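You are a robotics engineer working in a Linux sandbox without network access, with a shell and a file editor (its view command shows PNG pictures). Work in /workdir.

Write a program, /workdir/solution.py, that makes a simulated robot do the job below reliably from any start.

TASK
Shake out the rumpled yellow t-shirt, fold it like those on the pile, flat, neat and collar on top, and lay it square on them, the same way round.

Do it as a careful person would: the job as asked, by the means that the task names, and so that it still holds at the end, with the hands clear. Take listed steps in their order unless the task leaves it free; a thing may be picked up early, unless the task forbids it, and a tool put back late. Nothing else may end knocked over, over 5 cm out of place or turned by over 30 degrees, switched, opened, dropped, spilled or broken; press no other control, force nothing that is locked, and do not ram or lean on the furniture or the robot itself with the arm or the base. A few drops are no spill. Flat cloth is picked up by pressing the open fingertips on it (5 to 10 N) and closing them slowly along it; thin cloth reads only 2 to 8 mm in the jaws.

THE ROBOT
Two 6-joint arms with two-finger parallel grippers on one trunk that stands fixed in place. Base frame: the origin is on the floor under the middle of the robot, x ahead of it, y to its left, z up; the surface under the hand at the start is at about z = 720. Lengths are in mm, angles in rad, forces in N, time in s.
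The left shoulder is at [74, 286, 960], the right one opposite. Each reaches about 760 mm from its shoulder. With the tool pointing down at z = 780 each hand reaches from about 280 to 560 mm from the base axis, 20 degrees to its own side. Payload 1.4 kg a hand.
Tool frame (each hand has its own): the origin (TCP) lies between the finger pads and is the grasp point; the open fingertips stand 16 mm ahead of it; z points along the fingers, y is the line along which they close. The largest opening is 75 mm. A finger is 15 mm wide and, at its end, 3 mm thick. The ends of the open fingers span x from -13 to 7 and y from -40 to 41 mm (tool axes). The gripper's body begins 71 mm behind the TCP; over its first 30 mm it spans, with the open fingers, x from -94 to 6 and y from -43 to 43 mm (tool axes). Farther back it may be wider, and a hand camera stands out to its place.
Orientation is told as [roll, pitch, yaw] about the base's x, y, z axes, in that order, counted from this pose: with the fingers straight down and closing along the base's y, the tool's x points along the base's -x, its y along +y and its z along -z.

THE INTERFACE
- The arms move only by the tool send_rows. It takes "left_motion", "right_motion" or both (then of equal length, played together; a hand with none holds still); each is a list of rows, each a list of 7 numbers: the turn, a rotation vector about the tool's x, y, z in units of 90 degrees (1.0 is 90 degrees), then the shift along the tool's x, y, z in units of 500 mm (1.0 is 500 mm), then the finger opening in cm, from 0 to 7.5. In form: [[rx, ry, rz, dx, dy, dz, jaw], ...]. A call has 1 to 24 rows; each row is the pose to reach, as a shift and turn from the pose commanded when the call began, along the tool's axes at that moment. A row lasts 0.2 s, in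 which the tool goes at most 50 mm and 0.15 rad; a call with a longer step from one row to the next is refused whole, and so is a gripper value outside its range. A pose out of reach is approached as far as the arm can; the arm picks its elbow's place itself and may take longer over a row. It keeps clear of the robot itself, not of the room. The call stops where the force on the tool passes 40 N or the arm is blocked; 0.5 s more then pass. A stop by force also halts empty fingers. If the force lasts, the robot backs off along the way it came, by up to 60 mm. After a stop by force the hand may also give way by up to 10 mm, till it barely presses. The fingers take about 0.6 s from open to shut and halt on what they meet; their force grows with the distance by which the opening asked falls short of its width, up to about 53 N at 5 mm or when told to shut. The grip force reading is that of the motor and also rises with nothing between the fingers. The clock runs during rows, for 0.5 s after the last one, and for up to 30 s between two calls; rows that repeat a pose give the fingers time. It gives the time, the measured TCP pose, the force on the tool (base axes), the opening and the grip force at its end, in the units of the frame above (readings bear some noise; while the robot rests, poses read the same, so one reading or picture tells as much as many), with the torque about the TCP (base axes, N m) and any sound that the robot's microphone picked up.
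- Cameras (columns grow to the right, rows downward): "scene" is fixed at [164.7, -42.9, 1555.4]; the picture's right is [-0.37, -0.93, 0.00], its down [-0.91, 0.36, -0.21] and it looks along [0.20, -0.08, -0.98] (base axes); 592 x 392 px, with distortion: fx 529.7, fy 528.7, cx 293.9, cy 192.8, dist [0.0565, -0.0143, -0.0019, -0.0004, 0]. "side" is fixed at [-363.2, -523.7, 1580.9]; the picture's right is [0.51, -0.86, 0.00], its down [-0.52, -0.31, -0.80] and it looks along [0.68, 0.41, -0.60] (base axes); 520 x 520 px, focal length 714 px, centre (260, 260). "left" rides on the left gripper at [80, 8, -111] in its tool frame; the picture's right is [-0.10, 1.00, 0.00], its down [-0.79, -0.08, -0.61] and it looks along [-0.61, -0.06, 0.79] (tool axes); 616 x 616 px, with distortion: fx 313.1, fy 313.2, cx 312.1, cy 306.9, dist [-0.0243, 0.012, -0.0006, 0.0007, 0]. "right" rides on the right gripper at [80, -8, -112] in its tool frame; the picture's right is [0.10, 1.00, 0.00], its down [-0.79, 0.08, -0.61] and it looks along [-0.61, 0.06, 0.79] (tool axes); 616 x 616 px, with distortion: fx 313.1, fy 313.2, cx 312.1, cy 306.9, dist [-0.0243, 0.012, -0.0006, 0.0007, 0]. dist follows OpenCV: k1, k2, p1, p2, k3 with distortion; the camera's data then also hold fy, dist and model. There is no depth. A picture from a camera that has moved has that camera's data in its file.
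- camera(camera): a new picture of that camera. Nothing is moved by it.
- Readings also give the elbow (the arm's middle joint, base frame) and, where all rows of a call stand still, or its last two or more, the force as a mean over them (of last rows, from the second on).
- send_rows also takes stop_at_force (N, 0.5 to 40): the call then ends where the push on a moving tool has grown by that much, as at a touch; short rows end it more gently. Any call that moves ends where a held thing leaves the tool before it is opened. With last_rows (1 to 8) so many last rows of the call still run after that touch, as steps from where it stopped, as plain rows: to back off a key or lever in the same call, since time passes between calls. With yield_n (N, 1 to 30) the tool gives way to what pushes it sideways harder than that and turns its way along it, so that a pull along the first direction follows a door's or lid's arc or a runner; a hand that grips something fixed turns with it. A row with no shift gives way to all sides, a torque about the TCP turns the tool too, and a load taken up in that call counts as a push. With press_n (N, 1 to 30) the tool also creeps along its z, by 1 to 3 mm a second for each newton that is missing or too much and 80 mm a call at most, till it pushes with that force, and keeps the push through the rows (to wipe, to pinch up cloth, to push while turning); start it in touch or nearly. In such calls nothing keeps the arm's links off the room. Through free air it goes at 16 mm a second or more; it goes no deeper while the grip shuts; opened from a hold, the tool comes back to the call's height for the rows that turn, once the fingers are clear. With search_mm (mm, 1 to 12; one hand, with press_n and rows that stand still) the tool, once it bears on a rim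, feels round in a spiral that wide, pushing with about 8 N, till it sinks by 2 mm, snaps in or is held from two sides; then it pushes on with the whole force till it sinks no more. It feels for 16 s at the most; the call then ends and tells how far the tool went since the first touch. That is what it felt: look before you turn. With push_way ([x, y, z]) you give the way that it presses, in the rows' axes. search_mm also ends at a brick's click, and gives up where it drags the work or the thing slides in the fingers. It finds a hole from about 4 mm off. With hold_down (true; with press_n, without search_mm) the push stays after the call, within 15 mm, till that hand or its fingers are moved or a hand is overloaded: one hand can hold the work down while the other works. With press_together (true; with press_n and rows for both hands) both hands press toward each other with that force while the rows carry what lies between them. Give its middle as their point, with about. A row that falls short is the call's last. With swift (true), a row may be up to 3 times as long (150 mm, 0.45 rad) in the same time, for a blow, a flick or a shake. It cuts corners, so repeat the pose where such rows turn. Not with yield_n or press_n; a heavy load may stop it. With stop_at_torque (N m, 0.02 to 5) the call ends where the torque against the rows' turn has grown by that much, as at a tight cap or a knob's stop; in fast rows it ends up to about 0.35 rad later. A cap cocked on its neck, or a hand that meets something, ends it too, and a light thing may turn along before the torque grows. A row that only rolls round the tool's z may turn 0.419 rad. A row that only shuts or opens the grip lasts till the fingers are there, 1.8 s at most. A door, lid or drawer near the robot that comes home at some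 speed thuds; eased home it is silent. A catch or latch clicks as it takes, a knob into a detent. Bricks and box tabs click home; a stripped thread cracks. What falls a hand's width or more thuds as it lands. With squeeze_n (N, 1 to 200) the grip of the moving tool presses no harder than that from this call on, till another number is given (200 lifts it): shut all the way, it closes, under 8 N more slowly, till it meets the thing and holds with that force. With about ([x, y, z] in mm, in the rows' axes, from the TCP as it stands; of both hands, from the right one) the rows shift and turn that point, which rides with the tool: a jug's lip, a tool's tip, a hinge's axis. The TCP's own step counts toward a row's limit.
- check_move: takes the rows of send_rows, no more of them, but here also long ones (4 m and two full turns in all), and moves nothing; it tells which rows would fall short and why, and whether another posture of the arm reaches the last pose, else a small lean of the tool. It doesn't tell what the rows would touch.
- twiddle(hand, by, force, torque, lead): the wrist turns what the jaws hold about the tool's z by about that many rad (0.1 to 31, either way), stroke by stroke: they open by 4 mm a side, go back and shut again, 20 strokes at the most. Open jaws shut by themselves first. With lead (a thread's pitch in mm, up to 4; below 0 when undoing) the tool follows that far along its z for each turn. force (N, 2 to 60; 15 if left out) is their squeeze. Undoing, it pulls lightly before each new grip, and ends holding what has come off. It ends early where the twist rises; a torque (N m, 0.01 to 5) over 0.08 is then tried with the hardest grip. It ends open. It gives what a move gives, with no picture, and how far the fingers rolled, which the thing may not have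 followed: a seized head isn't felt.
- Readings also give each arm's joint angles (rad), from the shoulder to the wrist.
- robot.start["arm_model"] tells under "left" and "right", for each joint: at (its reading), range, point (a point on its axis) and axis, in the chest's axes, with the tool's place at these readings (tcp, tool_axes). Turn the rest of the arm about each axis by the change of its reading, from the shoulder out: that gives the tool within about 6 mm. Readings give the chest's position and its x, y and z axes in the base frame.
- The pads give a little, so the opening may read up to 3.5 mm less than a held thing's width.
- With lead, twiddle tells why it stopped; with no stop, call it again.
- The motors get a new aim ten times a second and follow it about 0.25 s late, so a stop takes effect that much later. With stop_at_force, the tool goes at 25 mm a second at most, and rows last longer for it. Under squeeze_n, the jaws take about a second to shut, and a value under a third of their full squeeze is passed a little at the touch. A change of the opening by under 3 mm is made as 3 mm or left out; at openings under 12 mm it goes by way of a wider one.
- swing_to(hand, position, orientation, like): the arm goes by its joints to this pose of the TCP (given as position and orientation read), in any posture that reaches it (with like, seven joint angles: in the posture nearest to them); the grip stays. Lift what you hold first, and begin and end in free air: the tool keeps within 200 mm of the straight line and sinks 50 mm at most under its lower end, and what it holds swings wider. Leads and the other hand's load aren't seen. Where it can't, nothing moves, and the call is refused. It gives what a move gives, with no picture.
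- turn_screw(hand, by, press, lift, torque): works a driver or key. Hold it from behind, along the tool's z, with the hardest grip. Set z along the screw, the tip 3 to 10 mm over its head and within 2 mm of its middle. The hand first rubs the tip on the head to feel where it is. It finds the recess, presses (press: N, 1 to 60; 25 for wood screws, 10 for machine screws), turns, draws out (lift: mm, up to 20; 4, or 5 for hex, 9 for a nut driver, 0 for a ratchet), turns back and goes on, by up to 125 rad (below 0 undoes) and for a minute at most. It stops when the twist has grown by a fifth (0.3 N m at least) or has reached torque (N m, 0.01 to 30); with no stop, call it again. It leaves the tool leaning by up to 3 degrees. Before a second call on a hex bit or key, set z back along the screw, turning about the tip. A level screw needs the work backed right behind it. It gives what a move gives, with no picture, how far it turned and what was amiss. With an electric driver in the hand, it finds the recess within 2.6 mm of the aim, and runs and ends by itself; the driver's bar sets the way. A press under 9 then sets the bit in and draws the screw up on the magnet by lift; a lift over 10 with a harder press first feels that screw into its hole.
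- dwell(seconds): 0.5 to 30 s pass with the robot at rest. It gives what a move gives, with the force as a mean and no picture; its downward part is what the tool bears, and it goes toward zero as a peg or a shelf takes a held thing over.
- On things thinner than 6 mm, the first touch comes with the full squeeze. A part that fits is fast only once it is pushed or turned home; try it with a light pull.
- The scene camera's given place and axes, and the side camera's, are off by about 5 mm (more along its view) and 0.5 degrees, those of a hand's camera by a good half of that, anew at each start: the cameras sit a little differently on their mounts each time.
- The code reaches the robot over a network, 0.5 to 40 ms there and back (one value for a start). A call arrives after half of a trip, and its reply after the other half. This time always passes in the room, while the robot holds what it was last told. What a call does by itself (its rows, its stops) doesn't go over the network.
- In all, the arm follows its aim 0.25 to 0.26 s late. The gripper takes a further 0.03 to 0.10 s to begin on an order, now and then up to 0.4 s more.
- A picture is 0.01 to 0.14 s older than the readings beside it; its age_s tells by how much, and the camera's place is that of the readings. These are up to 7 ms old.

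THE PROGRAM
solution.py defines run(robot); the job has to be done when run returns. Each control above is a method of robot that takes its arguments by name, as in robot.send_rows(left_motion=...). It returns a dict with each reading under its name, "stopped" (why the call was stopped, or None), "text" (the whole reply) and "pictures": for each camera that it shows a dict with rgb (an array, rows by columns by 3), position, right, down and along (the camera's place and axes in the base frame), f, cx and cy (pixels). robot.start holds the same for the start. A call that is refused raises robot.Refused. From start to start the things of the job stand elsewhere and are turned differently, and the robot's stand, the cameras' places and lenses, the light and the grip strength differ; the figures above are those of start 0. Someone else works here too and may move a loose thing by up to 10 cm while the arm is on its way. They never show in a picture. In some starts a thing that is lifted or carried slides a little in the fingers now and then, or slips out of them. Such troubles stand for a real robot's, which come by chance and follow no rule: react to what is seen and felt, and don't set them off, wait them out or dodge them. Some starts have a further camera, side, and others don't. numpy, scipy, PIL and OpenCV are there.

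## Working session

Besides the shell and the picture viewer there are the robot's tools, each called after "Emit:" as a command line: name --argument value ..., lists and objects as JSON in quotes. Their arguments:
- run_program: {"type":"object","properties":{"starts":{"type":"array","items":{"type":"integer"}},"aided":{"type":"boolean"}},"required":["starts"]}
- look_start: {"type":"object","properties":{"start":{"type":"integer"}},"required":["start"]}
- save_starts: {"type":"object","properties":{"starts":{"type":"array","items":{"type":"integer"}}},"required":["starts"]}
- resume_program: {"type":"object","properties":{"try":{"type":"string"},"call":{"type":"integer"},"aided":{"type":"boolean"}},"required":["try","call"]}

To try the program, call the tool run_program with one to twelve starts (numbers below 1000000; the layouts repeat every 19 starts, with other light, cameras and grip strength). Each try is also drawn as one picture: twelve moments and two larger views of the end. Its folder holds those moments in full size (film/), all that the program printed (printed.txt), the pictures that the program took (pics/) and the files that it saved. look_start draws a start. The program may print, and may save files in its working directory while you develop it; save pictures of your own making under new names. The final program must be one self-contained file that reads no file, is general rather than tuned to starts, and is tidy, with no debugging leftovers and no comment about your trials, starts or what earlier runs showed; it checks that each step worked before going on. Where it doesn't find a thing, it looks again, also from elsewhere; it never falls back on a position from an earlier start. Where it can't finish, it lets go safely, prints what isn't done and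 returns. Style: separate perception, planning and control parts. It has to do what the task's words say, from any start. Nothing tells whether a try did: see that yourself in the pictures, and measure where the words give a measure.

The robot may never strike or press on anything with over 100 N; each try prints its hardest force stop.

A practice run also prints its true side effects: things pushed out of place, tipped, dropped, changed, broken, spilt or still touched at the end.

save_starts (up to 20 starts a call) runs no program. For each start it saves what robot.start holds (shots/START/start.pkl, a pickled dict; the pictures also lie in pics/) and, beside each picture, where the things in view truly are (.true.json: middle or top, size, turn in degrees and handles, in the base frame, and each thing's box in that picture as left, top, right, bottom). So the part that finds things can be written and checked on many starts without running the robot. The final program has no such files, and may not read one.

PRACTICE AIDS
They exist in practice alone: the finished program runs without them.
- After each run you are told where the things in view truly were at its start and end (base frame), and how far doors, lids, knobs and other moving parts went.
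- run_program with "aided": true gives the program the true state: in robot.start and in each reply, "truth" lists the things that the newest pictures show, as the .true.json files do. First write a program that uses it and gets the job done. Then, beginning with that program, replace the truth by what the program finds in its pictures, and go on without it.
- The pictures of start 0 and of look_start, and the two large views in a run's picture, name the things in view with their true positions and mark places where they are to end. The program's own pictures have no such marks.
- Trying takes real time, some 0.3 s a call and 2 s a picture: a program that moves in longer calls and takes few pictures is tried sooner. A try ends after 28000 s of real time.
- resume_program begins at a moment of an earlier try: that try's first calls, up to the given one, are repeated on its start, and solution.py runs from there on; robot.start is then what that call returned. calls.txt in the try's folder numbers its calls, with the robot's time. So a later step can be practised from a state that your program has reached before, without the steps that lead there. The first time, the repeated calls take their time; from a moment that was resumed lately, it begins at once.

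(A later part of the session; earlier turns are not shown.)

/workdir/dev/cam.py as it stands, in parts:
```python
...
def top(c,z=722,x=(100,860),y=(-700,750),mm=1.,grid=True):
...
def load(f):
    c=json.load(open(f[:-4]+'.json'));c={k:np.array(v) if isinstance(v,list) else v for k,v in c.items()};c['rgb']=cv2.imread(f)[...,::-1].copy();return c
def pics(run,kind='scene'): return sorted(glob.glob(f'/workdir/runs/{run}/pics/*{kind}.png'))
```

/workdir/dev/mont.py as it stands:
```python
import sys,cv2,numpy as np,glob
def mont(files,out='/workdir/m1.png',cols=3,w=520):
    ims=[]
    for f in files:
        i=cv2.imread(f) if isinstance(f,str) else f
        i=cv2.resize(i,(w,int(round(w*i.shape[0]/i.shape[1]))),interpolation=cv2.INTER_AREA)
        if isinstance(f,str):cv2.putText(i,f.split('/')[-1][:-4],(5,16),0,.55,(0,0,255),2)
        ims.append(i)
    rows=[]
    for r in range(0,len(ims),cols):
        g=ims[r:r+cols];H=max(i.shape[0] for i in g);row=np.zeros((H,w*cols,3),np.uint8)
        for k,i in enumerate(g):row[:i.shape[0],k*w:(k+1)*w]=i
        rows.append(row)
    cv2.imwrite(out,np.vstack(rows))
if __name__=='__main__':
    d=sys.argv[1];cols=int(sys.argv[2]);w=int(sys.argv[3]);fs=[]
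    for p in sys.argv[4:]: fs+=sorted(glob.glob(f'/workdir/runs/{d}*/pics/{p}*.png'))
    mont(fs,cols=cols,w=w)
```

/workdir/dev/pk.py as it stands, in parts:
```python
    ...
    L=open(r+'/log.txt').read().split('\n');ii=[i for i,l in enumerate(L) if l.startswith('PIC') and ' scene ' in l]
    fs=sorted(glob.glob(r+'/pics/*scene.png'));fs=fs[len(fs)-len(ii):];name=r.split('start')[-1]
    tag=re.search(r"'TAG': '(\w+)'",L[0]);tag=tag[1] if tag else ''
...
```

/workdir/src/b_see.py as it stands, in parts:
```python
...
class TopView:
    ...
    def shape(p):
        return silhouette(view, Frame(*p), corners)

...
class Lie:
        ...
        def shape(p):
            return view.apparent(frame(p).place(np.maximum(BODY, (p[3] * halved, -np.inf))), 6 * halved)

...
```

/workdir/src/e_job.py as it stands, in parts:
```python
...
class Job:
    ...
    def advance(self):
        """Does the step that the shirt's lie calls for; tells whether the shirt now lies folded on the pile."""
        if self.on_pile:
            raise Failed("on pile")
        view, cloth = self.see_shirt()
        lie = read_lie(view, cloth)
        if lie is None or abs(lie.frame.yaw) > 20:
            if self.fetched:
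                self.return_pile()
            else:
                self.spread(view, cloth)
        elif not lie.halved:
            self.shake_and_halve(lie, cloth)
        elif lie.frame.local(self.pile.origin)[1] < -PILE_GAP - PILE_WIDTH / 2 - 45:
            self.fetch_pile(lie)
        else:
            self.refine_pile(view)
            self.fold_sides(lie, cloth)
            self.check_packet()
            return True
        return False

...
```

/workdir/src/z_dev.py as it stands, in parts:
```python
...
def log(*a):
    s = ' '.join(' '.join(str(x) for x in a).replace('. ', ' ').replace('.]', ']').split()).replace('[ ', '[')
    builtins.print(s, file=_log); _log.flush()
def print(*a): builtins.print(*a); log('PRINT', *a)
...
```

Emit:
run_program --starts '[249,250,253,257,262,263,251,252,254,267,279,264]' --aided true

```text
start 249: the program ran to its end; ended at 109 s after 68 calls; force stops 0; side effects: tee pile was pushed out of place; picture: runs/029_start249/film.png
truly, at the start (base frame, mm): yellow t-shirt middle [428.0, -19.0, 722.0], its own corners (two of the hem, then the upper outer ends) [[202.0, 154.0, 722.0], [192.0, -179.0, 722.0], [535.0, -275.0, 722.0], [550.0, 229.0, 723.0]], the middle of its top edge [631.0, -25.0, 722.0], 100% lying open; checked tea towel middle [364.0, 410.0, 733.0], its own corners [[203.0, 304.0, 721.0], [487.0, 263.0, 721.0], [517.0, 516.0, 721.0], [240.0, 529.0, 721.0]], 48% lying open; folded yellow t-shirt middle [371.0, -438.0, 751.0], turned -89.0 degrees; folded yellow t-shirt middle [369.0, -435.0, 730.0], turned -91.0 degrees
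truly, at the end (base frame, mm): yellow t-shirt middle [372.0, -180.0, 775.0], its own corners (two of the hem, then the upper outer ends) [[441.0, -202.0, 763.0], [472.0, -210.0, 763.0], [401.0, -148.0, 776.0], [380.0, -211.0, 762.0]], the middle of its top edge [483.0, -170.0, 763.0], 27% lying open; checked tea towel middle [364.0, 410.0, 733.0], its own corners [[203.0, 304.0, 721.0], [485.0, 262.0, 721.0], [517.0, 516.0, 721.0], [240.0, 529.0, 721.0]], 48% lying open; folded yellow t-shirt middle [385.0, -177.0, 751.0], turned -93.0 degrees; folded yellow t-shirt middle [384.0, -179.0, 730.0], turned -92.0 degrees

start 250: the program ran to its end; ended at 103 s after 68 calls; force stops 0; side effects: tee pile was pushed out of place; picture: runs/029_start250/film.png
truly, at the start (base frame, mm): yellow t-shirt middle [434.0, 25.0, 722.0], its own corners (two of the hem, then the upper outer ends) [[200.0, 187.0, 722.0], [206.0, -146.0, 722.0], [554.0, -225.0, 723.0], [544.0, 279.0, 723.0]], the middle of its top edge [637.0, 29.0, 722.0], 100% lying open; checked tea towel middle [364.0, 460.0, 733.0], its own corners [[203.0, 354.0, 721.0], [487.0, 313.0, 721.0], [517.0, 566.0, 721.0], [240.0, 579.0, 721.0]], 48% lying open; folded yellow t-shirt middle [371.0, -388.0, 751.0], turned -89.0 degrees; folded yellow t-shirt middle [369.0, -385.0, 730.0], turned -91.0 degrees
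truly, at the end (base frame, mm): yellow t-shirt middle [362.0, -162.0, 774.0], its own corners (two of the hem, then the upper outer ends) [[439.0, -155.0, 763.0], [457.0, -167.0, 763.0], [373.0, -116.0, 771.0], [391.0, -197.0, 763.0]], the middle of its top edge [480.0, -160.0, 772.0], 28% lying open; checked tea towel middle [364.0, 460.0, 733.0], its own corners [[203.0, 354.0, 721.0], [487.0, 313.0, 721.0], [517.0, 566.0, 721.0], [240.0, 579.0, 721.0]], 48% lying open; folded yellow t-shirt middle [374.0, -155.0, 751.0], turned -90.0 degrees; folded yellow t-shirt middle [373.0, -154.0, 730.0], turned -89.0 degrees

start 253: the program ran to its end; ended at 104 s after 69 calls; force stops 0; side effects: tee pile was pushed out of place; picture: runs/029_start253/film.png
truly, at the start (base frame, mm): yellow t-shirt middle [396.0, 24.0, 722.0], its own corners (two of the hem, then the upper outer ends) [[161.0, 185.0, 722.0], [169.0, -148.0, 722.0], [517.0, -225.0, 723.0], [505.0, 279.0, 723.0]], the middle of its top edge [599.0, 29.0, 722.0], 100% lying open; folded yellow t-shirt middle [371.0, -388.0, 751.0], turned -89.0 degrees; folded yellow t-shirt middle [369.0, -385.0, 730.0], turned -91.0 degrees; checked tea towel middle [364.0, 460.0, 733.0], its own corners [[203.0, 354.0, 721.0], [487.0, 313.0, 721.0], [517.0, 566.0, 721.0], [240.0, 579.0, 721.0]], 48% lying open
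truly, at the end (base frame, mm): yellow t-shirt middle [374.0, -176.0, 776.0], its own corners (two of the hem, then the upper outer ends) [[458.0, -170.0, 768.0], [428.0, -179.0, 770.0], [342.0, -151.0, 780.0], [462.0, -209.0, 763.0]], the middle of its top edge [497.0, -189.0, 763.0], 29% lying open; checked tea towel middle [364.0, 460.0, 733.0], its own corners [[203.0, 354.0, 721.0], [487.0, 313.0, 721.0], [517.0, 566.0, 721.0], [240.0, 579.0, 721.0]], 48% lying open; folded yellow t-shirt middle [393.0, -164.0, 751.0], turned -95.0 degrees; folded yellow t-shirt middle [391.0, -168.0, 730.0], turned -95.0 degrees

start 257: the program ran to its end; ended at 109 s after 75 calls; force stops 0; side effects: tee pile was pushed out of place; picture: runs/029_start257/film.png
truly, at the start (base frame, mm): yellow t-shirt middle [401.0, 25.0, 722.0], its own corners (two of the hem, then the upper outer ends) [[159.0, 177.0, 722.0], [181.0, -156.0, 722.0], [532.0, -219.0, 723.0], [499.0, 284.0, 723.0]], the middle of its top edge [604.0, 38.0, 722.0], 100% lying open; folded yellow t-shirt middle [371.0, -388.0, 751.0], turned -89.0 degrees; checked tea towel middle [364.0, 460.0, 733.0], its own corners [[203.0, 354.0, 721.0], [487.0, 313.0, 721.0], [517.0, 566.0, 721.0], [240.0, 579.0, 721.0]], 48% lying open; folded yellow t-shirt middle [369.0, -385.0, 730.0], turned -91.0 degrees
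truly, at the end (base frame, mm): yellow t-shirt middle [390.0, -153.0, 777.0], its own corners (two of the hem, then the upper outer ends) [[484.0, -121.0, 763.0], [476.0, -166.0, 767.0], [442.0, -107.0, 770.0], [418.0, -188.0, 768.0]], the middle of its top edge [490.0, -158.0, 770.0], 24% lying open; checked tea towel middle [364.0, 460.0, 733.0], its own corners [[203.0, 354.0, 721.0], [487.0, 313.0, 721.0], [517.0, 566.0, 721.0], [240.0, 579.0, 721.0]], 48% lying open; folded yellow t-shirt middle [388.0, -177.0, 751.0], turned -93.0 degrees; folded yellow t-shirt middle [387.0, -181.0, 730.0], turned -94.0 degrees

start 262: the program ran to its end; ended at 106 s after 67 calls; force stops 0; side effects: tee pile was pushed out of place; picture: runs/029_start262/film.png
truly, at the start (base frame, mm): yellow t-shirt middle [397.0, 70.0, 722.0], its own corners (two of the hem, then the upper outer ends) [[159.0, 228.0, 722.0], [172.0, -105.0, 722.0], [521.0, -178.0, 723.0], [502.0, 327.0, 723.0]], the middle of its top edge [600.0, 78.0, 722.0], 100% lying open; folded yellow t-shirt middle [371.0, -338.0, 751.0], turned -89.0 degrees; folded yellow t-shirt middle [369.0, -335.0, 730.0], turned -91.0 degrees; checked tea towel middle [364.0, 510.0, 733.0], its own corners [[203.0, 404.0, 721.0], [487.0, 363.0, 721.0], [517.0, 616.0, 721.0], [240.0, 629.0, 721.0]], 48% lying open
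truly, at the end (base frame, mm): yellow t-shirt middle [351.0, -139.0, 778.0], its own corners (two of the hem, then the upper outer ends) [[372.0, -168.0, 772.0], [364.0, -83.0, 770.0], [393.0, -104.0, 772.0], [359.0, -166.0, 762.0]], the middle of its top edge [471.0, -135.0, 763.0], 27% lying open; checked tea towel middle [364.0, 510.0, 733.0], its own corners [[203.0, 404.0, 721.0], [487.0, 363.0, 721.0], [517.0, 616.0, 721.0], [240.0, 629.0, 721.0]], 48% lying open; folded yellow t-shirt middle [371.0, -159.0, 751.0], turned -89.0 degrees; folded yellow t-shirt middle [370.0, -159.0, 730.0], turned -90.0 degrees

start 263: the program ran to its end; ended at 102 s after 68 calls; force stops 0; side effects: tee pile was pushed out of place; picture: runs/029_start263/film.png
truly, at the start (base frame, mm): yellow t-shirt middle [546.0, 69.0, 722.0], its own corners (two of the hem, then the upper outer ends) [[301.0, 214.0, 722.0], [330.0, -117.0, 722.0], [682.0, -173.0, 723.0], [638.0, 330.0, 723.0]], the middle of its top edge [748.0, 86.0, 722.0], 100% lying open; folded yellow t-shirt middle [471.0, -338.0, 751.0], turned -89.0 degrees; folded yellow t-shirt middle [469.0, -335.0, 730.0], turned -91.0 degrees
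truly, at the end (base frame, mm): yellow t-shirt middle [407.0, -158.0, 774.0], its own corners (two of the hem, then the upper outer ends) [[474.0, -143.0, 764.0], [475.0, -165.0, 768.0], [439.0, -108.0, 772.0], [432.0, -208.0, 763.0]], the middle of its top edge [531.0, -138.0, 763.0], 29% lying open; checked tea towel middle [464.0, 510.0, 733.0], its own corners [[303.0, 404.0, 721.0], [587.0, 364.0, 721.0], [617.0, 617.0, 721.0], [339.0, 629.0, 721.0]], 48% lying open; folded yellow t-shirt middle [424.0, -157.0, 751.0], turned -89.0 degrees; folded yellow t-shirt middle [427.0, -159.0, 730.0], turned -92.0 degrees

start 251: the program ran to its end; ended at 108 s after 73 calls; force stops 0; side effects: tee pile was pushed out of place; picture: runs/029_start251/film.png
truly, at the start (base frame, mm): yellow t-shirt middle [456.0, -31.0, 722.0], its own corners (two of the hem, then the upper outer ends) [[216.0, 124.0, 722.0], [234.0, -209.0, 722.0], [584.0, -277.0, 723.0], [557.0, 227.0, 723.0]], the middle of its top edge [659.0, -20.0, 722.0], 100% lying open; folded yellow t-shirt middle [421.0, -438.0, 751.0], turned -89.0 degrees; folded yellow t-shirt middle [419.0, -435.0, 730.0], turned -91.0 degrees; checked tea towel middle [414.0, 410.0, 733.0], its own corners [[253.0, 304.0, 721.0], [537.0, 264.0, 721.0], [567.0, 517.0, 721.0], [289.0, 529.0, 721.0]], 48% lying open
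truly, at the end (base frame, mm): yellow t-shirt middle [404.0, -146.0, 774.0], its own corners (two of the hem, then the upper outer ends) [[473.0, -131.0, 768.0], [475.0, -149.0, 769.0], [432.0, -87.0, 770.0], [453.0, -181.0, 763.0]], the middle of its top edge [529.0, -160.0, 763.0], 28% lying open; checked tea towel middle [414.0, 410.0, 733.0], its own corners [[253.0, 304.0, 721.0], [536.0, 263.0, 721.0], [567.0, 517.0, 721.0], [289.0, 529.0, 721.0]], 48% lying open; folded yellow t-shirt middle [422.0, -157.0, 751.0], turned -92.0 degrees; folded yellow t-shirt middle [420.0, -159.0, 730.0], turned -92.0 degrees

start 252: the program ran to its end; ended at 120 s after 74 calls; force stops 0; side effects: tee pile was pushed out of place; picture: runs/029_start252/film.png
truly, at the start (base frame, mm): yellow t-shirt middle [435.0, -31.0, 722.0], its own corners (two of the hem, then the upper outer ends) [[215.0, 151.0, 722.0], [193.0, -182.0, 722.0], [533.0, -290.0, 723.0], [566.0, 214.0, 723.0]], the middle of its top edge [638.0, -44.0, 722.0], 100% lying open; folded yellow t-shirt middle [371.0, -438.0, 751.0], turned -89.0 degrees; folded yellow t-shirt middle [369.0, -435.0, 730.0], turned -91.0 degrees; checked tea towel middle [364.0, 410.0, 733.0], its own corners [[203.0, 304.0, 721.0], [487.0, 263.0, 721.0], [517.0, 516.0, 721.0], [240.0, 529.0, 721.0]], 48% lying open
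truly, at the end (base frame, mm): yellow t-shirt middle [360.0, -156.0, 774.0], its own corners (two of the hem, then the upper outer ends) [[443.0, -131.0, 763.0], [426.0, -188.0, 778.0], [380.0, -97.0, 773.0], [408.0, -159.0, 763.0]], the middle of its top edge [475.0, -156.0, 763.0], 28% lying open; checked tea towel middle [364.0, 410.0, 733.0], its own corners [[203.0, 304.0, 721.0], [478.0, 259.0, 721.0], [518.0, 516.0, 721.0], [240.0, 529.0, 721.0]], 48% lying open; folded yellow t-shirt middle [367.0, -163.0, 751.0], turned -90.0 degrees; folded yellow t-shirt middle [366.0, -163.0, 730.0], turned -90.0 degrees

start 254: the program ran to its end; ended at 106 s after 69 calls; force stops 0; side effects: tee pile was pushed out of place; picture: runs/029_start254/film.png
truly, at the start (base frame, mm): yellow t-shirt middle [403.0, -28.0, 722.0], its own corners (two of the hem, then the upper outer ends) [[169.0, 135.0, 722.0], [174.0, -198.0, 722.0], [522.0, -279.0, 723.0], [514.0, 226.0, 723.0]], the middle of its top edge [606.0, -25.0, 722.0], 100% lying open; folded yellow t-shirt middle [371.0, -438.0, 751.0], turned -89.0 degrees; folded yellow t-shirt middle [369.0, -435.0, 730.0], turned -91.0 degrees; checked tea towel middle [364.0, 410.0, 733.0], its own corners [[203.0, 304.0, 721.0], [487.0, 263.0, 721.0], [517.0, 516.0, 721.0], [240.0, 529.0, 721.0]], 48% lying open
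truly, at the end (base frame, mm): yellow t-shirt middle [372.0, -156.0, 777.0], its own corners (two of the hem, then the upper outer ends) [[464.0, -137.0, 771.0], [427.0, -148.0, 782.0], [367.0, -101.0, 772.0], [429.0, -182.0, 762.0]], the middle of its top edge [494.0, -152.0, 763.0], 27% lying open; checked tea towel middle [364.0, 410.0, 733.0], its own corners [[203.0, 304.0, 721.0], [482.0, 261.0, 721.0], [517.0, 516.0, 721.0], [240.0, 529.0, 721.0]], 48% lying open; folded yellow t-shirt middle [388.0, -157.0, 751.0], turned -93.0 degrees; folded yellow t-shirt middle [384.0, -160.0, 730.0], turned -93.0 degrees

start 267: the program ran to its end; ended at 105 s after 69 calls; force stops 0; side effects: tee pile was pushed out of place; picture: runs/029_start267/film.png
truly, at the start (base frame, mm): yellow t-shirt middle [421.0, 15.0, 722.0], its own corners (two of the hem, then the upper outer ends) [[183.0, 172.0, 722.0], [197.0, -161.0, 722.0], [546.0, -232.0, 722.0], [525.0, 272.0, 723.0]], the middle of its top edge [624.0, 23.0, 722.0], 100% lying open; folded yellow t-shirt middle [371.0, -388.0, 751.0], turned -89.0 degrees; folded yellow t-shirt middle [369.0, -385.0, 730.0], turned -91.0 degrees
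truly, at the end (base frame, mm): yellow t-shirt middle [369.0, -154.0, 775.0], its own corners (two of the hem, then the upper outer ends) [[455.0, -152.0, 763.0], [453.0, -157.0, 763.0], [368.0, -92.0, 771.0], [419.0, -182.0, 762.0]], the middle of its top edge [483.0, -175.0, 763.0], 27% lying open; checked tea towel middle [364.0, 460.0, 733.0], its own corners [[203.0, 354.0, 721.0], [487.0, 313.0, 721.0], [517.0, 566.0, 721.0], [240.0, 579.0, 721.0]], 48% lying open; folded yellow t-shirt middle [387.0, -163.0, 751.0], turned -95.0 degrees; folded yellow t-shirt middle [384.0, -167.0, 730.0], turned -95.0 degrees

start 279: the program ran to its end; ended at 98 s after 66 calls; force stops 0; side effects: tee pile was pushed out of place; picture: runs/029_start279/film.png
truly, at the start (base frame, mm): yellow t-shirt middle [415.0, 63.0, 722.0], its own corners (two of the hem, then the upper outer ends) [[182.0, 227.0, 722.0], [186.0, -106.0, 722.0], [533.0, -188.0, 723.0], [527.0, 317.0, 723.0]], the middle of its top edge [618.0, 65.0, 722.0], 100% lying open; folded yellow t-shirt middle [371.0, -338.0, 751.0], turned -89.0 degrees; folded yellow t-shirt middle [369.0, -335.0, 730.0], turned -91.0 degrees; checked tea towel middle [364.0, 510.0, 733.0], its own corners [[203.0, 404.0, 721.0], [487.0, 363.0, 721.0], [517.0, 616.0, 721.0], [240.0, 629.0, 721.0]], 48% lying open
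truly, at the end (base frame, mm): yellow t-shirt middle [371.0, -161.0, 774.0], its own corners (two of the hem, then the upper outer ends) [[460.0, -133.0, 763.0], [458.0, -167.0, 763.0], [395.0, -116.0, 770.0], [406.0, -176.0, 762.0]], the middle of its top edge [486.0, -175.0, 769.0], 29% lying open; checked tea towel middle [364.0, 510.0, 733.0], its own corners [[203.0, 404.0, 721.0], [487.0, 363.0, 721.0], [517.0, 616.0, 721.0], [240.0, 629.0, 721.0]], 48% lying open; folded yellow t-shirt middle [391.0, -160.0, 751.0], turned -95.0 degrees; folded yellow t-shirt middle [387.0, -165.0, 730.0], turned -96.0 degrees

start 264: the program ran to its end; ended at 94 s after 61 calls; force stops 0; side effects: tee pile was pushed out of place; picture: runs/029_start264/film.png
truly, at the start (base frame, mm): yellow t-shirt middle [460.0, 110.0, 722.0], its own corners (two of the hem, then the upper outer ends) [[221.0, 266.0, 722.0], [236.0, -67.0, 722.0], [586.0, -137.0, 723.0], [563.0, 368.0, 723.0]], the middle of its top edge [663.0, 119.0, 722.0], 100% lying open; folded yellow t-shirt middle [371.0, -288.0, 751.0], turned -89.0 degrees; folded yellow t-shirt middle [369.0, -285.0, 730.0], turned -91.0 degrees; checked tea towel middle [364.0, 560.0, 733.0], its own corners [[203.0, 454.0, 721.0], [487.0, 414.0, 721.0], [517.0, 667.0, 721.0], [239.0, 679.0, 721.0]], 48% lying open
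truly, at the end (base frame, mm): yellow t-shirt middle [358.0, -149.0, 777.0], its own corners (two of the hem, then the upper outer ends) [[437.0, -149.0, 763.0], [451.0, -148.0, 764.0], [373.0, -96.0, 777.0], [396.0, -158.0, 763.0]], the middle of its top edge [470.0, -150.0, 768.0], 26% lying open; checked tea towel middle [364.0, 560.0, 733.0], its own corners [[203.0, 454.0, 721.0], [487.0, 414.0, 721.0], [517.0, 667.0, 721.0], [239.0, 679.0, 721.0]], 48% lying open; folded yellow t-shirt middle [371.0, -156.0, 751.0], turned -91.0 degrees; folded yellow t-shirt middle [368.0, -157.0, 730.0], turned -91.0 degrees
```

```bash
cd /workdir/dev; python3 pk.py '029_*' 6 310; cat > sm.sh <<'EOF'
cd /workdir/runs; for r in $1_*; do echo $r $(head -1 $r/log.txt | grep -o "'TAG': '[A-Z0-9]*'" | cut -c9-10) $(sed -n '/fold_sides/,$p' $r/log.txt | grep -e rose | awk '{printf "%s%s/%s ", $4, $(NF-1),$NF}') $(grep -h "fold_sides Lie" $r/log.txt | awk '{print $5,$6,$7}') $(grep -h -c -e leant -e "other arm" $r/log.txt); done
EOF
bash sm.sh 029
```

```text
029_start249 A' |rw5.0/50 |lw6.5/13 F(45,74,2.3) e214 m0.005 0
029_start250 A' |rw6.2/33 |lw6.8/28 F(41,101,1.1) e212 m0.003 0
029_start251 B' |rw6.1/22 |lw6.3/17 F(43,110,-0.1) e197 m0.010 0
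029_start252 B' |rw6.1/20 |lw6.5/17 F(44,100,0.1) e211 m0.011 0
029_start253 A' |rw5.3/58 |lw6.2/16 F(42,95,2.4) e204 m0.025 0
029_start254 B' |rw5.4/35 |lw6.5/16 F(50,113,-0.0) e204 m0.012 0
029_start257 A' |rw4.5/60 |lw5.3/59 F(65,145,-10.3) e215 m0.019 0
029_start262 A' |rw3.2/22 |lw6.4/16 F(55,74,4.7) e218 m0.010 0
029_start263 A' |rw4.6/53 |lw6.2/20 F(73,113,-1.5) e205 m0.015 0
029_start264 B' |rw5.1/58 |lw5.8/35 F(47,111,0.0) e209 m0.005 0
029_start267 B' |rw5.0/55 |lw6.8/37 F(43,98,1.7) e212 m0.010 0
029_start279 B' |rw4.6/58 |lw6.5/23 F(42,110,0.0) e216 m0.007 0
```

View /workdir/m1.png

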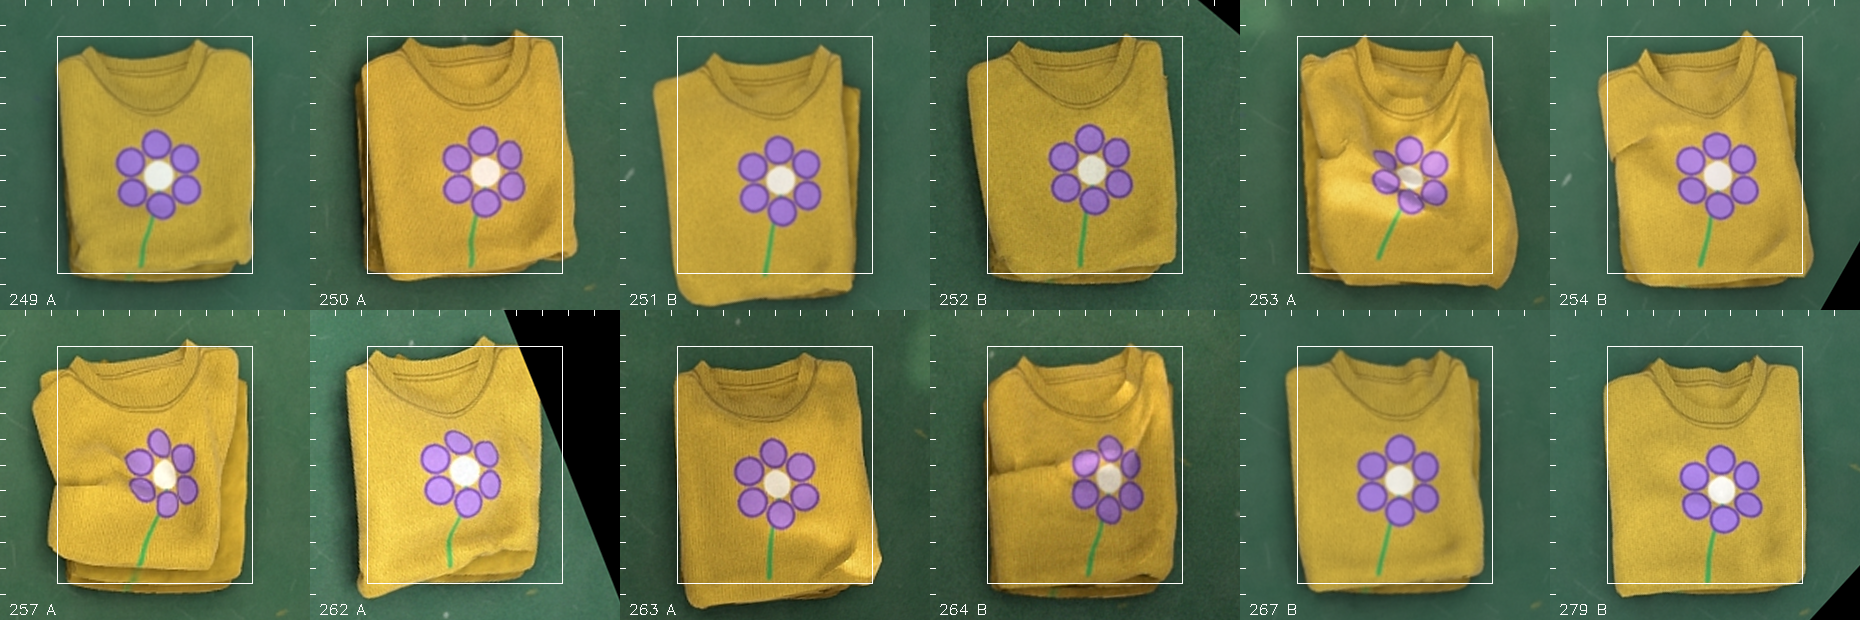

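```bash
cd /workdir/dev; python3 - <<'EOF'
import glob,re
from cam import *
from mont import mont
ims=[]
for r in ['029_start253','029_start257','029_start264','029_start254','029_start262','029_start249','029_start250','029_start279']:
    r='/workdir/runs/'+r
    L=open(r+'/log.txt').read().split('\n');ii=[i for i,l in enumerate(L) if l.startswith('PIC') and ' scene ' in l]
    fs=sorted(glob.glob(r+'/pics/*scene.png'));fs=fs[len(fs)-len(ii):]
    for i,f in zip(ii,fs):
        if 'Lie1' in L[i+1] and 'read_lie' in L[i+1]:
            im=top(load(f),z=728,y=(-260,400),x=(220,560),mm=1.45,grid=False);cv2.putText(im,r[-3:]+' '+L[i+1][16:38],(3,im.shape[0]-6),0,.5,(255,255,255),1);ims.append(im)
mont(ims,cols=4,w=455)
EOF
```

```text
(no output)
```

View /workdir/m1.png

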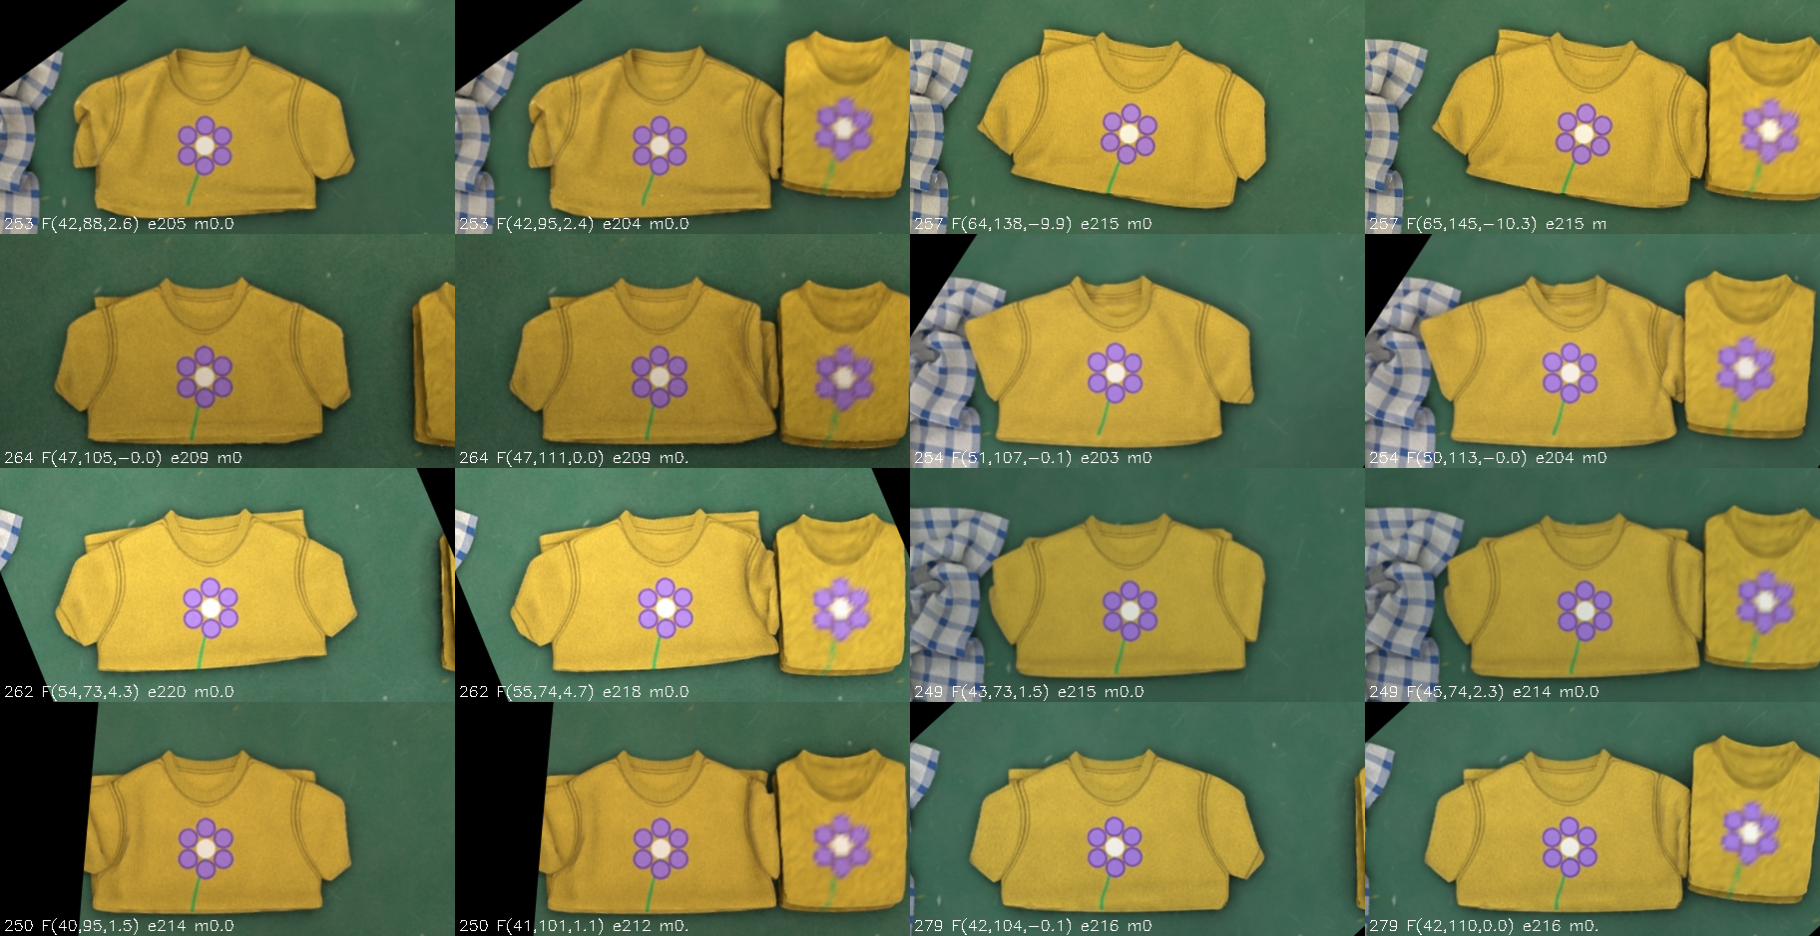

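```bash
cd /workdir/runs; for r in 029_start257 028_start238 026_start219 029_start253 028_start234 029_start262 029_start264 029_start249; do echo == $r; sed -n '/> [0-9]* shake_and_halve/,/Lie1/p' $r/log.txt | grep -v -e PIC -e has_moved -e see_shirt | cut -c1-150; done
```

```text
== 029_start257
> 4 shake_and_halve Lie0 F(171,5,4.2) e0 m0.000 fl[309 -0] real 7
[8] t=9 press |l [374 158 725] y-86 l[-0 0] d[2 -1 1] F[-1 0 6] w44.8 0
[10] t=12 rose |l [373 162 736] y-86 l[-0 0] d[1 2 0] F[-0 -0 -1] w0.0 46
[14] t=16 press |l [375 154 725] y-86 l[0 -0] d[2 -1 1] F[-1 0 7] w45.1 0
[16] t=22 rose |l [376 155 736] y-86 l[0 -0] d[3 1 0] F[1 -0 0] w5.6 7
[19] t=28 press |r [393 -118 722] y94 l[-0 -0] d[1 1 -2] F[-2 -1 7] w45.1 0
[21] t=31 rose |r [395 -119 732] y94 l[-0 -0] d[2 0 0] F[0 1 -1] w2.8 60
[22] t=37 mv |l [642 239 995] y-90 l[-30 8] d[2 -2 5] F[-4 0 -3] w5.6 6 |r [636 -40 989] y90 l[-40 -20] d[-4 1 -1] F[2 2 0] w2.8 60
[23] t=40 mv |l [275 238 738] y-90 l[-0 -0] d[3 -3 0] F[1 1 -1] w5.6 6 |r [275 -40 739] y90 l[-0 -0] d[3 1 1] F[1 1 -1] w2.8 60
= read_lie Lie1 F(64,138,-9.9) e215 m0.016 fl[307 -1]
== 028_start238
> 4 shake_and_halve Lie0 F(163,4,4.4) e0 m0.000 fl[309 0] real 7
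[8] t=9 press |l [361 158 724] y-86 l[0 -0] d[2 -0 0] F[-2 -1 8] w44.8 0
[10] t=11 rose |l [360 161 736] y-86 l[0 -0] d[2 3 0] F[2 1 -0] w0.0 46
[14] t=15 press |l [362 154 725] y-86 l[-0 0] d[3 0 1] F[-2 1 8] w45.3 0
[16] t=22 rose |l [361 156 735] y-86 l[-0 0] d[3 2 0] F[0 -1 -0] w6.7 12
[19] t=28 press |r [380 -119 722] y94 l[-0 -0] d[1 1 -2] F[-1 -1 7] w45.1 1
[21] t=34 rose |r [381 -120 732] y94 l[-0 -0] d[2 0 0] F[-0 1 -0] w3.5 17
[22] t=40 mv |l [645 198 999] y-90 l[-32 6] d[5 -2 9] F[3 -0 0] w6.4 10 |r [636 -79 990] y90 l[-38 -14] d[-4 2 -0] F[-4 -1 -2] w3.5 17
[23] t=43 mv |l [307 198 740] y-90 l[-0 -0] d[2 -2 2] F[2 -0 -1] w6.2 9 |r [305 -79 740] y90 l[-0 -0] d[0 2 2] F[1 0 -0] w3.5 16
= read_lie Lie1 F(95,76,-5.9) e197 m0.005 fl[311 0]
== 026_start219
> 4 shake_and_halve Lie0 F(173,7,4.4) e0 m0.000 fl[307 -0] real 9
[8] t=10 press |l [371 162 725] y-86 l[0 0] d[3 -1 1] F[-1 0 7] w45.0 0
[10] t=12 rose |l [370 164 735] y-86 l[0 0] d[2 1 0] F[1 -1 -2] w2.0 60
[13] t=18 press |r [390 -115 722] y94 l[-0 -0] d[1 2 -2] F[-4 -2 7] w45.0 0
[15] t=21 rose |r [391 -116 731] y94 l[-0 -0] d[2 1 0] F[0 -1 0] w2.8 60
[16] t=26 mv |l [641 199 994] y-90 l[-32 6] d[1 -4 4] F[3 -2 1] w2.0 60 |r [638 -83 990] y90 l[-36 -18] d[-2 -0 0] F[-4 -2 -2] w2.8 60
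[17] t=29 mv |l [308 202 741] y-90 l[-0 -0] d[3 -1 3] F[1 0 -0] w2.0 60 |r [307 -82 739] y90 l[-0 -0] d[2 1 1] F[0 0 -1] w2.8 60
= read_lie Lie1 F(101,85,-7.6) e209 m0.011 fl[309 -1]
== 029_start253
> 4 shake_and_halve Lie0 F(163,17,1.7) e0 m0.000 fl[308 1] real 6
[8] t=9 press |l [373 163 721] y-88 l[-0 -0] d[1 0 -3] F[-0 1 7] w45.1 0
[10] t=12 rose |l [371 165 731] y-88 l[-0 -0] d[-0 2 0] F[1 -1 -0] w2.0 58
[13] t=17 press |r [380 -117 723] y92 l[-0 0] d[1 -0 -1] F[0 1 6] w45.1 0
[15] t=24 rose |r [378 -118 731] y92 l[-0 0] d[-1 -0 0] F[1 1 -1] w4.4 6
[16] t=29 mv |l [633 242 991] y-90 l[-30 8] d[-7 -1 1] F[4 -1 2] w2.0 58 |r [634 -39 990] y90 l[-40 -18] d[-6 4 -0] F[-4 -2 -1] w2.9 58
[17] t=33 mv |l [267 243 737] y-90 l[-0 -0] d[-5 -0 -1] F[0 -0 -1] w1.8 58 |r [273 -40 740] y90 l[-0 -0] d[1 3 2] F[0 1 -1] w2.6 58
= read_lie Lie1 F(42,88,2.6) e205 m0.019 fl[308 2]
== 028_start234
> 4 shake_and_halve Lie0 F(165,24,1.7) e0 m0.000 fl[308 0] real 7
[8] t=9 press |l [367 170 721] y-88 l[-0 -0] d[-0 1 -3] F[-2 -0 8] w45.0 0
[10] t=11 rose |l [366 171 731] y-88 l[-0 -0] d[-1 1 0] F[2 -1 -1] w1.9 58
[13] t=17 press |r [377 -110 722] y92 l[-0 -0] d[2 1 -2] F[-0 0 8] w45.0 1
[15] t=20 rose |r [377 -110 731] y92 l[-0 -0] d[1 0 0] F[1 0 -0] w2.9 58
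[16] t=25 mv |l [635 200 992] y-90 l[-32 6] d[-5 -3 2] F[-4 0 -2] w1.9 58 |r [636 -82 993] y90 l[-36 -18] d[-4 1 3] F[-4 -1 -2] w2.9 58
[17] t=29 mv |l [308 200 740] y-90 l[-0 -0] d[3 -3 2] F[1 -1 -0] w1.9 58 |r [303 -80 740] y90 l[-0 -0] d[-2 3 2] F[2 1 -1] w2.9 58
= read_lie Lie1 F(93,72,-3.5) e196 m0.007 fl[310 1]
== 029_start262
> 4 shake_and_halve Lie0 F(170,65,3.1) e0 m0.000 fl[308 -1] real 6
[8] t=9 press |l [375 217 723] y-87 l[-0 -0] d[2 0 -1] F[-2 -0 8] w44.8 0
[10] t=12 rose |l [377 218 734] y-87 l[-0 -0] d[3 2 0] F[-1 0 0] w2.8 50
[13] t=17 press |r [390 -62 724] y93 l[0 0] d[1 1 -0] F[-2 -0 6] w44.8 0
[15] t=24 rose |r [393 -64 732] y93 l[0 0] d[4 -1 0] F[1 1 -0] w4.4 12
[16] t=30 mv |l [636 240 991] y-90 l[-30 8] d[-4 -3 1] F[1 -2 0] w2.8 51 |r [636 -42 990] y90 l[-40 -18] d[-4 1 -0] F[0 1 1] w4.0 10
[17] t=34 mv |l [275 241 739] y-90 l[-0 -0] d[3 -2 1] F[1 -1 -2] w2.8 50 |r [276 -38 739] y90 l[-0 -0] d[4 5 1] F[1 2 1] w4.0 9
= read_lie Lie1 F(54,73,4.3) e220 m0.009 fl[305 0]
== 029_start264
> 4 shake_and_halve Lie0 F(229,103,2.8) e0 m0.007 fl[310 0] real 7
[8] t=10 press |l [435 254 722] y-87 l[-0 -0] d[1 1 -2] F[-2 0 7] w44.9 0
[10] t=16 rose |l [436 256 732] y-87 l[-0 -0] d[2 3 0] F[1 0 -1] w4.4 17
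[13] t=22 press |r [450 -27 723] y93 l[-0 -0] d[2 -0 -1] F[-2 -1 5] w44.9 0
[15] t=25 rose |r [448 -28 727] y93 l[-0 -0] d[0 -2 0] F[-2 -2 1] w3.1 58
[16] t=30 mv |l [636 243 992] y-90 l[-30 8] d[-4 0 2] F[2 -2 1] w4.4 17 |r [638 -41 990] y90 l[-40 -18] d[-2 2 0] F[-2 1 -0] w2.7 58
[17] t=34 mv |l [272 243 739] y-90 l[-0 -0] d[-0 0 1] F[2 -0 -1] w4.1 16 |r [276 -40 742] y90 l[-0 -0] d[4 3 4] F[1 1 -0] w2.7 58
= read_lie Lie1 F(47,105,-0.0) e209 m0.004 fl[307 0]
== 029_start249
> 4 shake_and_halve Lie0 F(198,-14,-1.7) e0 m0.000 fl[306 0] real 6
[8] t=9 press |l [414 119 722] y-92 l[0 -0] d[-0 -0 -2] F[-1 0 6] w45.0 0
[10] t=16 rose |l [415 120 731] y-92 l[0 -0] d[0 0 0] F[1 -1 0] w2.9 50
[13] t=22 press |r [407 -159 723] y88 l[0 0] d[1 1 -1] F[-1 -1 6] w44.9 0
[15] t=25 rose |r [407 -161 732] y88 l[0 0] d[2 -1 0] F[-0 -0 -0] w3.1 50
[16] t=30 mv |l [636 219 993] y-90 l[-32 0] d[-4 -6 3] F[-4 1 -2] w2.9 50 |r [636 -55 992] y90 l[-38 -18] d[-4 6 2] F[-5 -2 -2] w3.1 50
[17] t=34 mv |l [274 222 740] y-90 l[-0 -0] d[2 -3 2] F[0 -0 -1] w2.9 50 |r [273 -57 739] y90 l[-0 -0] d[1 3 1] F[-0 0 0] w3.0 50
= read_lie Lie1 F(43,73,1.5) e215 m0.004 fl[310 1]
```

```bash
cd /workdir/dev; python3 - <<'EOF'
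import glob,re,json,numpy as np
T={}
rows=[]
for r in sorted(glob.glob('/workdir/runs/02[1-9]_*')):
    try:L=open(r+'/log.txt').read().split('\n')
    except: continue
    s=int(r.split('start')[-1])%19
    for l in L:
        m=re.search(r'PIC 4 scene see_shirt (\[\S+\])',l)
        if m: T[s]=json.loads(m[1])
for r in sorted(glob.glob('/workdir/runs/02[1-9]_*')):
    try:L=open(r+'/log.txt').read().split('\n')
    except: continue
    s=int(r.split('start')[-1])%19
    if s not in T or s==18: continue
    h=np.array(T[s][2])[:2,:2].astype(float);o=h.mean(0);v=(h[0]-h[1]);v/=np.linalg.norm(v);u=np.array([v[1],-v[0]])
    on=False;seen=set()
    for i,l in enumerate(L):
        if l.startswith('> 4 shake'):on=True
        if on and ' mv ' in l:break
        m=re.search(r'press \|(.) \[(\S+) (\S+) (\S+)\].*F\[\S+ \S+ (\S+)\]',l)
        if on and m and m[1] not in seen:
            seen.add(m[1]);p=np.array([float(m[2]),float(m[3])])-o;w=re.search(r'w(\S+) (\d+)$',L[i+1])
            if w: rows.append((m[1],s,round(p@u),round(abs(p@v)),float(w[1]),int(w[2]),int(m[5])))
for hand in 'lr':
    print(hand)
    R=sorted([r for r in rows if r[0]==hand],key=lambda r:r[1])
    for s in sorted(set(r[1] for r in R)):
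        print(' L',s,' '.join(f'({r[2]},{r[3]}){r[4]+r[5]/30 if r[4] else 0:.1f}' for r in R if r[1]==s))
EOF
```

```text
l
 L 0 (213,141)4.5 (217,139)5.3
 L 1 (204,134)5.0 (208,141)5.3 (195,137)5.3 (212,132)4.9 (205,150)5.0 (213,144)4.2
 L 2 (204,142)4.7 (210,144)4.7 (208,144)4.6 (213,138)4.6
 L 3 (197,132)4.7 (210,145)4.7 (209,142)3.9 (200,138)3.9 (212,145)4.9
 L 4 (207,138)4.9 (208,142)4.3 (200,149)4.9
 L 5 (213,149)4.4 (209,143)4.4
 L 6 (206,135)3.8 (209,151)0.0 (203,143)3.8 (206,147)3.8 (211,139)3.9
 L 7 (215,135)4.7 (207,138)4.6 (210,140)4.8
 L 8 (204,137)3.7
 L 9 (199,150)4.6
 L 10 (215,134)0.0 (206,138)0.0 (211,138)4.0 (200,135)0.0 (213,134)0.0
 L 11 (209,150)4.3
 L 12 (210,149)5.1
 L 13 (208,147)4.8 (203,139)5.0 (200,140)4.7 (207,150)4.3 (212,130)4.0 (201,148)4.9 (216,141)5.3
 L 14 (200,143)4.4 (198,141)4.0
 L 15 (197,145)4.5 (216,143)4.7 (208,139)4.9 (214,136)4.9 (204,147)3.7 (215,147)4.5
 L 16 (204,144)4.9 (204,152)5.1 (204,154)4.7 (210,143)4.8 (207,141)5.4
 L 17 (217,138)4.8 (213,138)4.9 (195,142)4.7 (213,145)5.0
r
 L 0 (219,137)4.1 (220,138)4.8
 L 1 (202,147)4.4 (213,139)4.7 (194,142)4.0 (219,149)4.7 (208,128)4.4 (215,136)4.7
 L 2 (206,135)4.6 (211,137)4.0 (207,135)4.6 (214,140)4.8
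 L 3 (199,146)4.4 (218,132)4.6 (210,136)4.0 (201,143)5.1 (216,134)5.2
 L 4 (206,142)5.2 (209,136)4.1 (197,130)4.5
 L 5 (212,130)4.0 (209,136)4.7
 L 6 (207,143)4.2 (206,129)3.9 (209,136)4.2 (209,134)4.8 (212,141)4.6
 L 7 (215,145)4.7 (210,139)4.8 (209,139)3.7
 L 8 (205,142)6.3
 L 9 (202,130)4.5
 L 10 (215,142)4.7 (204,140)4.9 (211,140)4.8 (201,143)4.1 (214,143)4.8
 L 11 (210,128)3.9
 L 12 (211,132)4.5
 L 13 (207,132)4.1 (202,143)4.5 (201,139)4.0 (211,129)4.5 (211,148)4.0 (205,133)4.6 (215,140)4.8
 L 14 (207,136)4.9 (203,139)5.1
 L 15 (201,133)4.5 (218,134)4.4 (212,137)4.4 (216,140)3.4 (204,131)3.7 (220,132)4.8
 L 16 (204,136)5.2 (203,129)4.7 (210,126)5.1 (207,136)4.6 (204,139)4.9
 L 17 (217,140)4.5 (213,143)4.0 (200,138)4.7 (216,136)5.0
```

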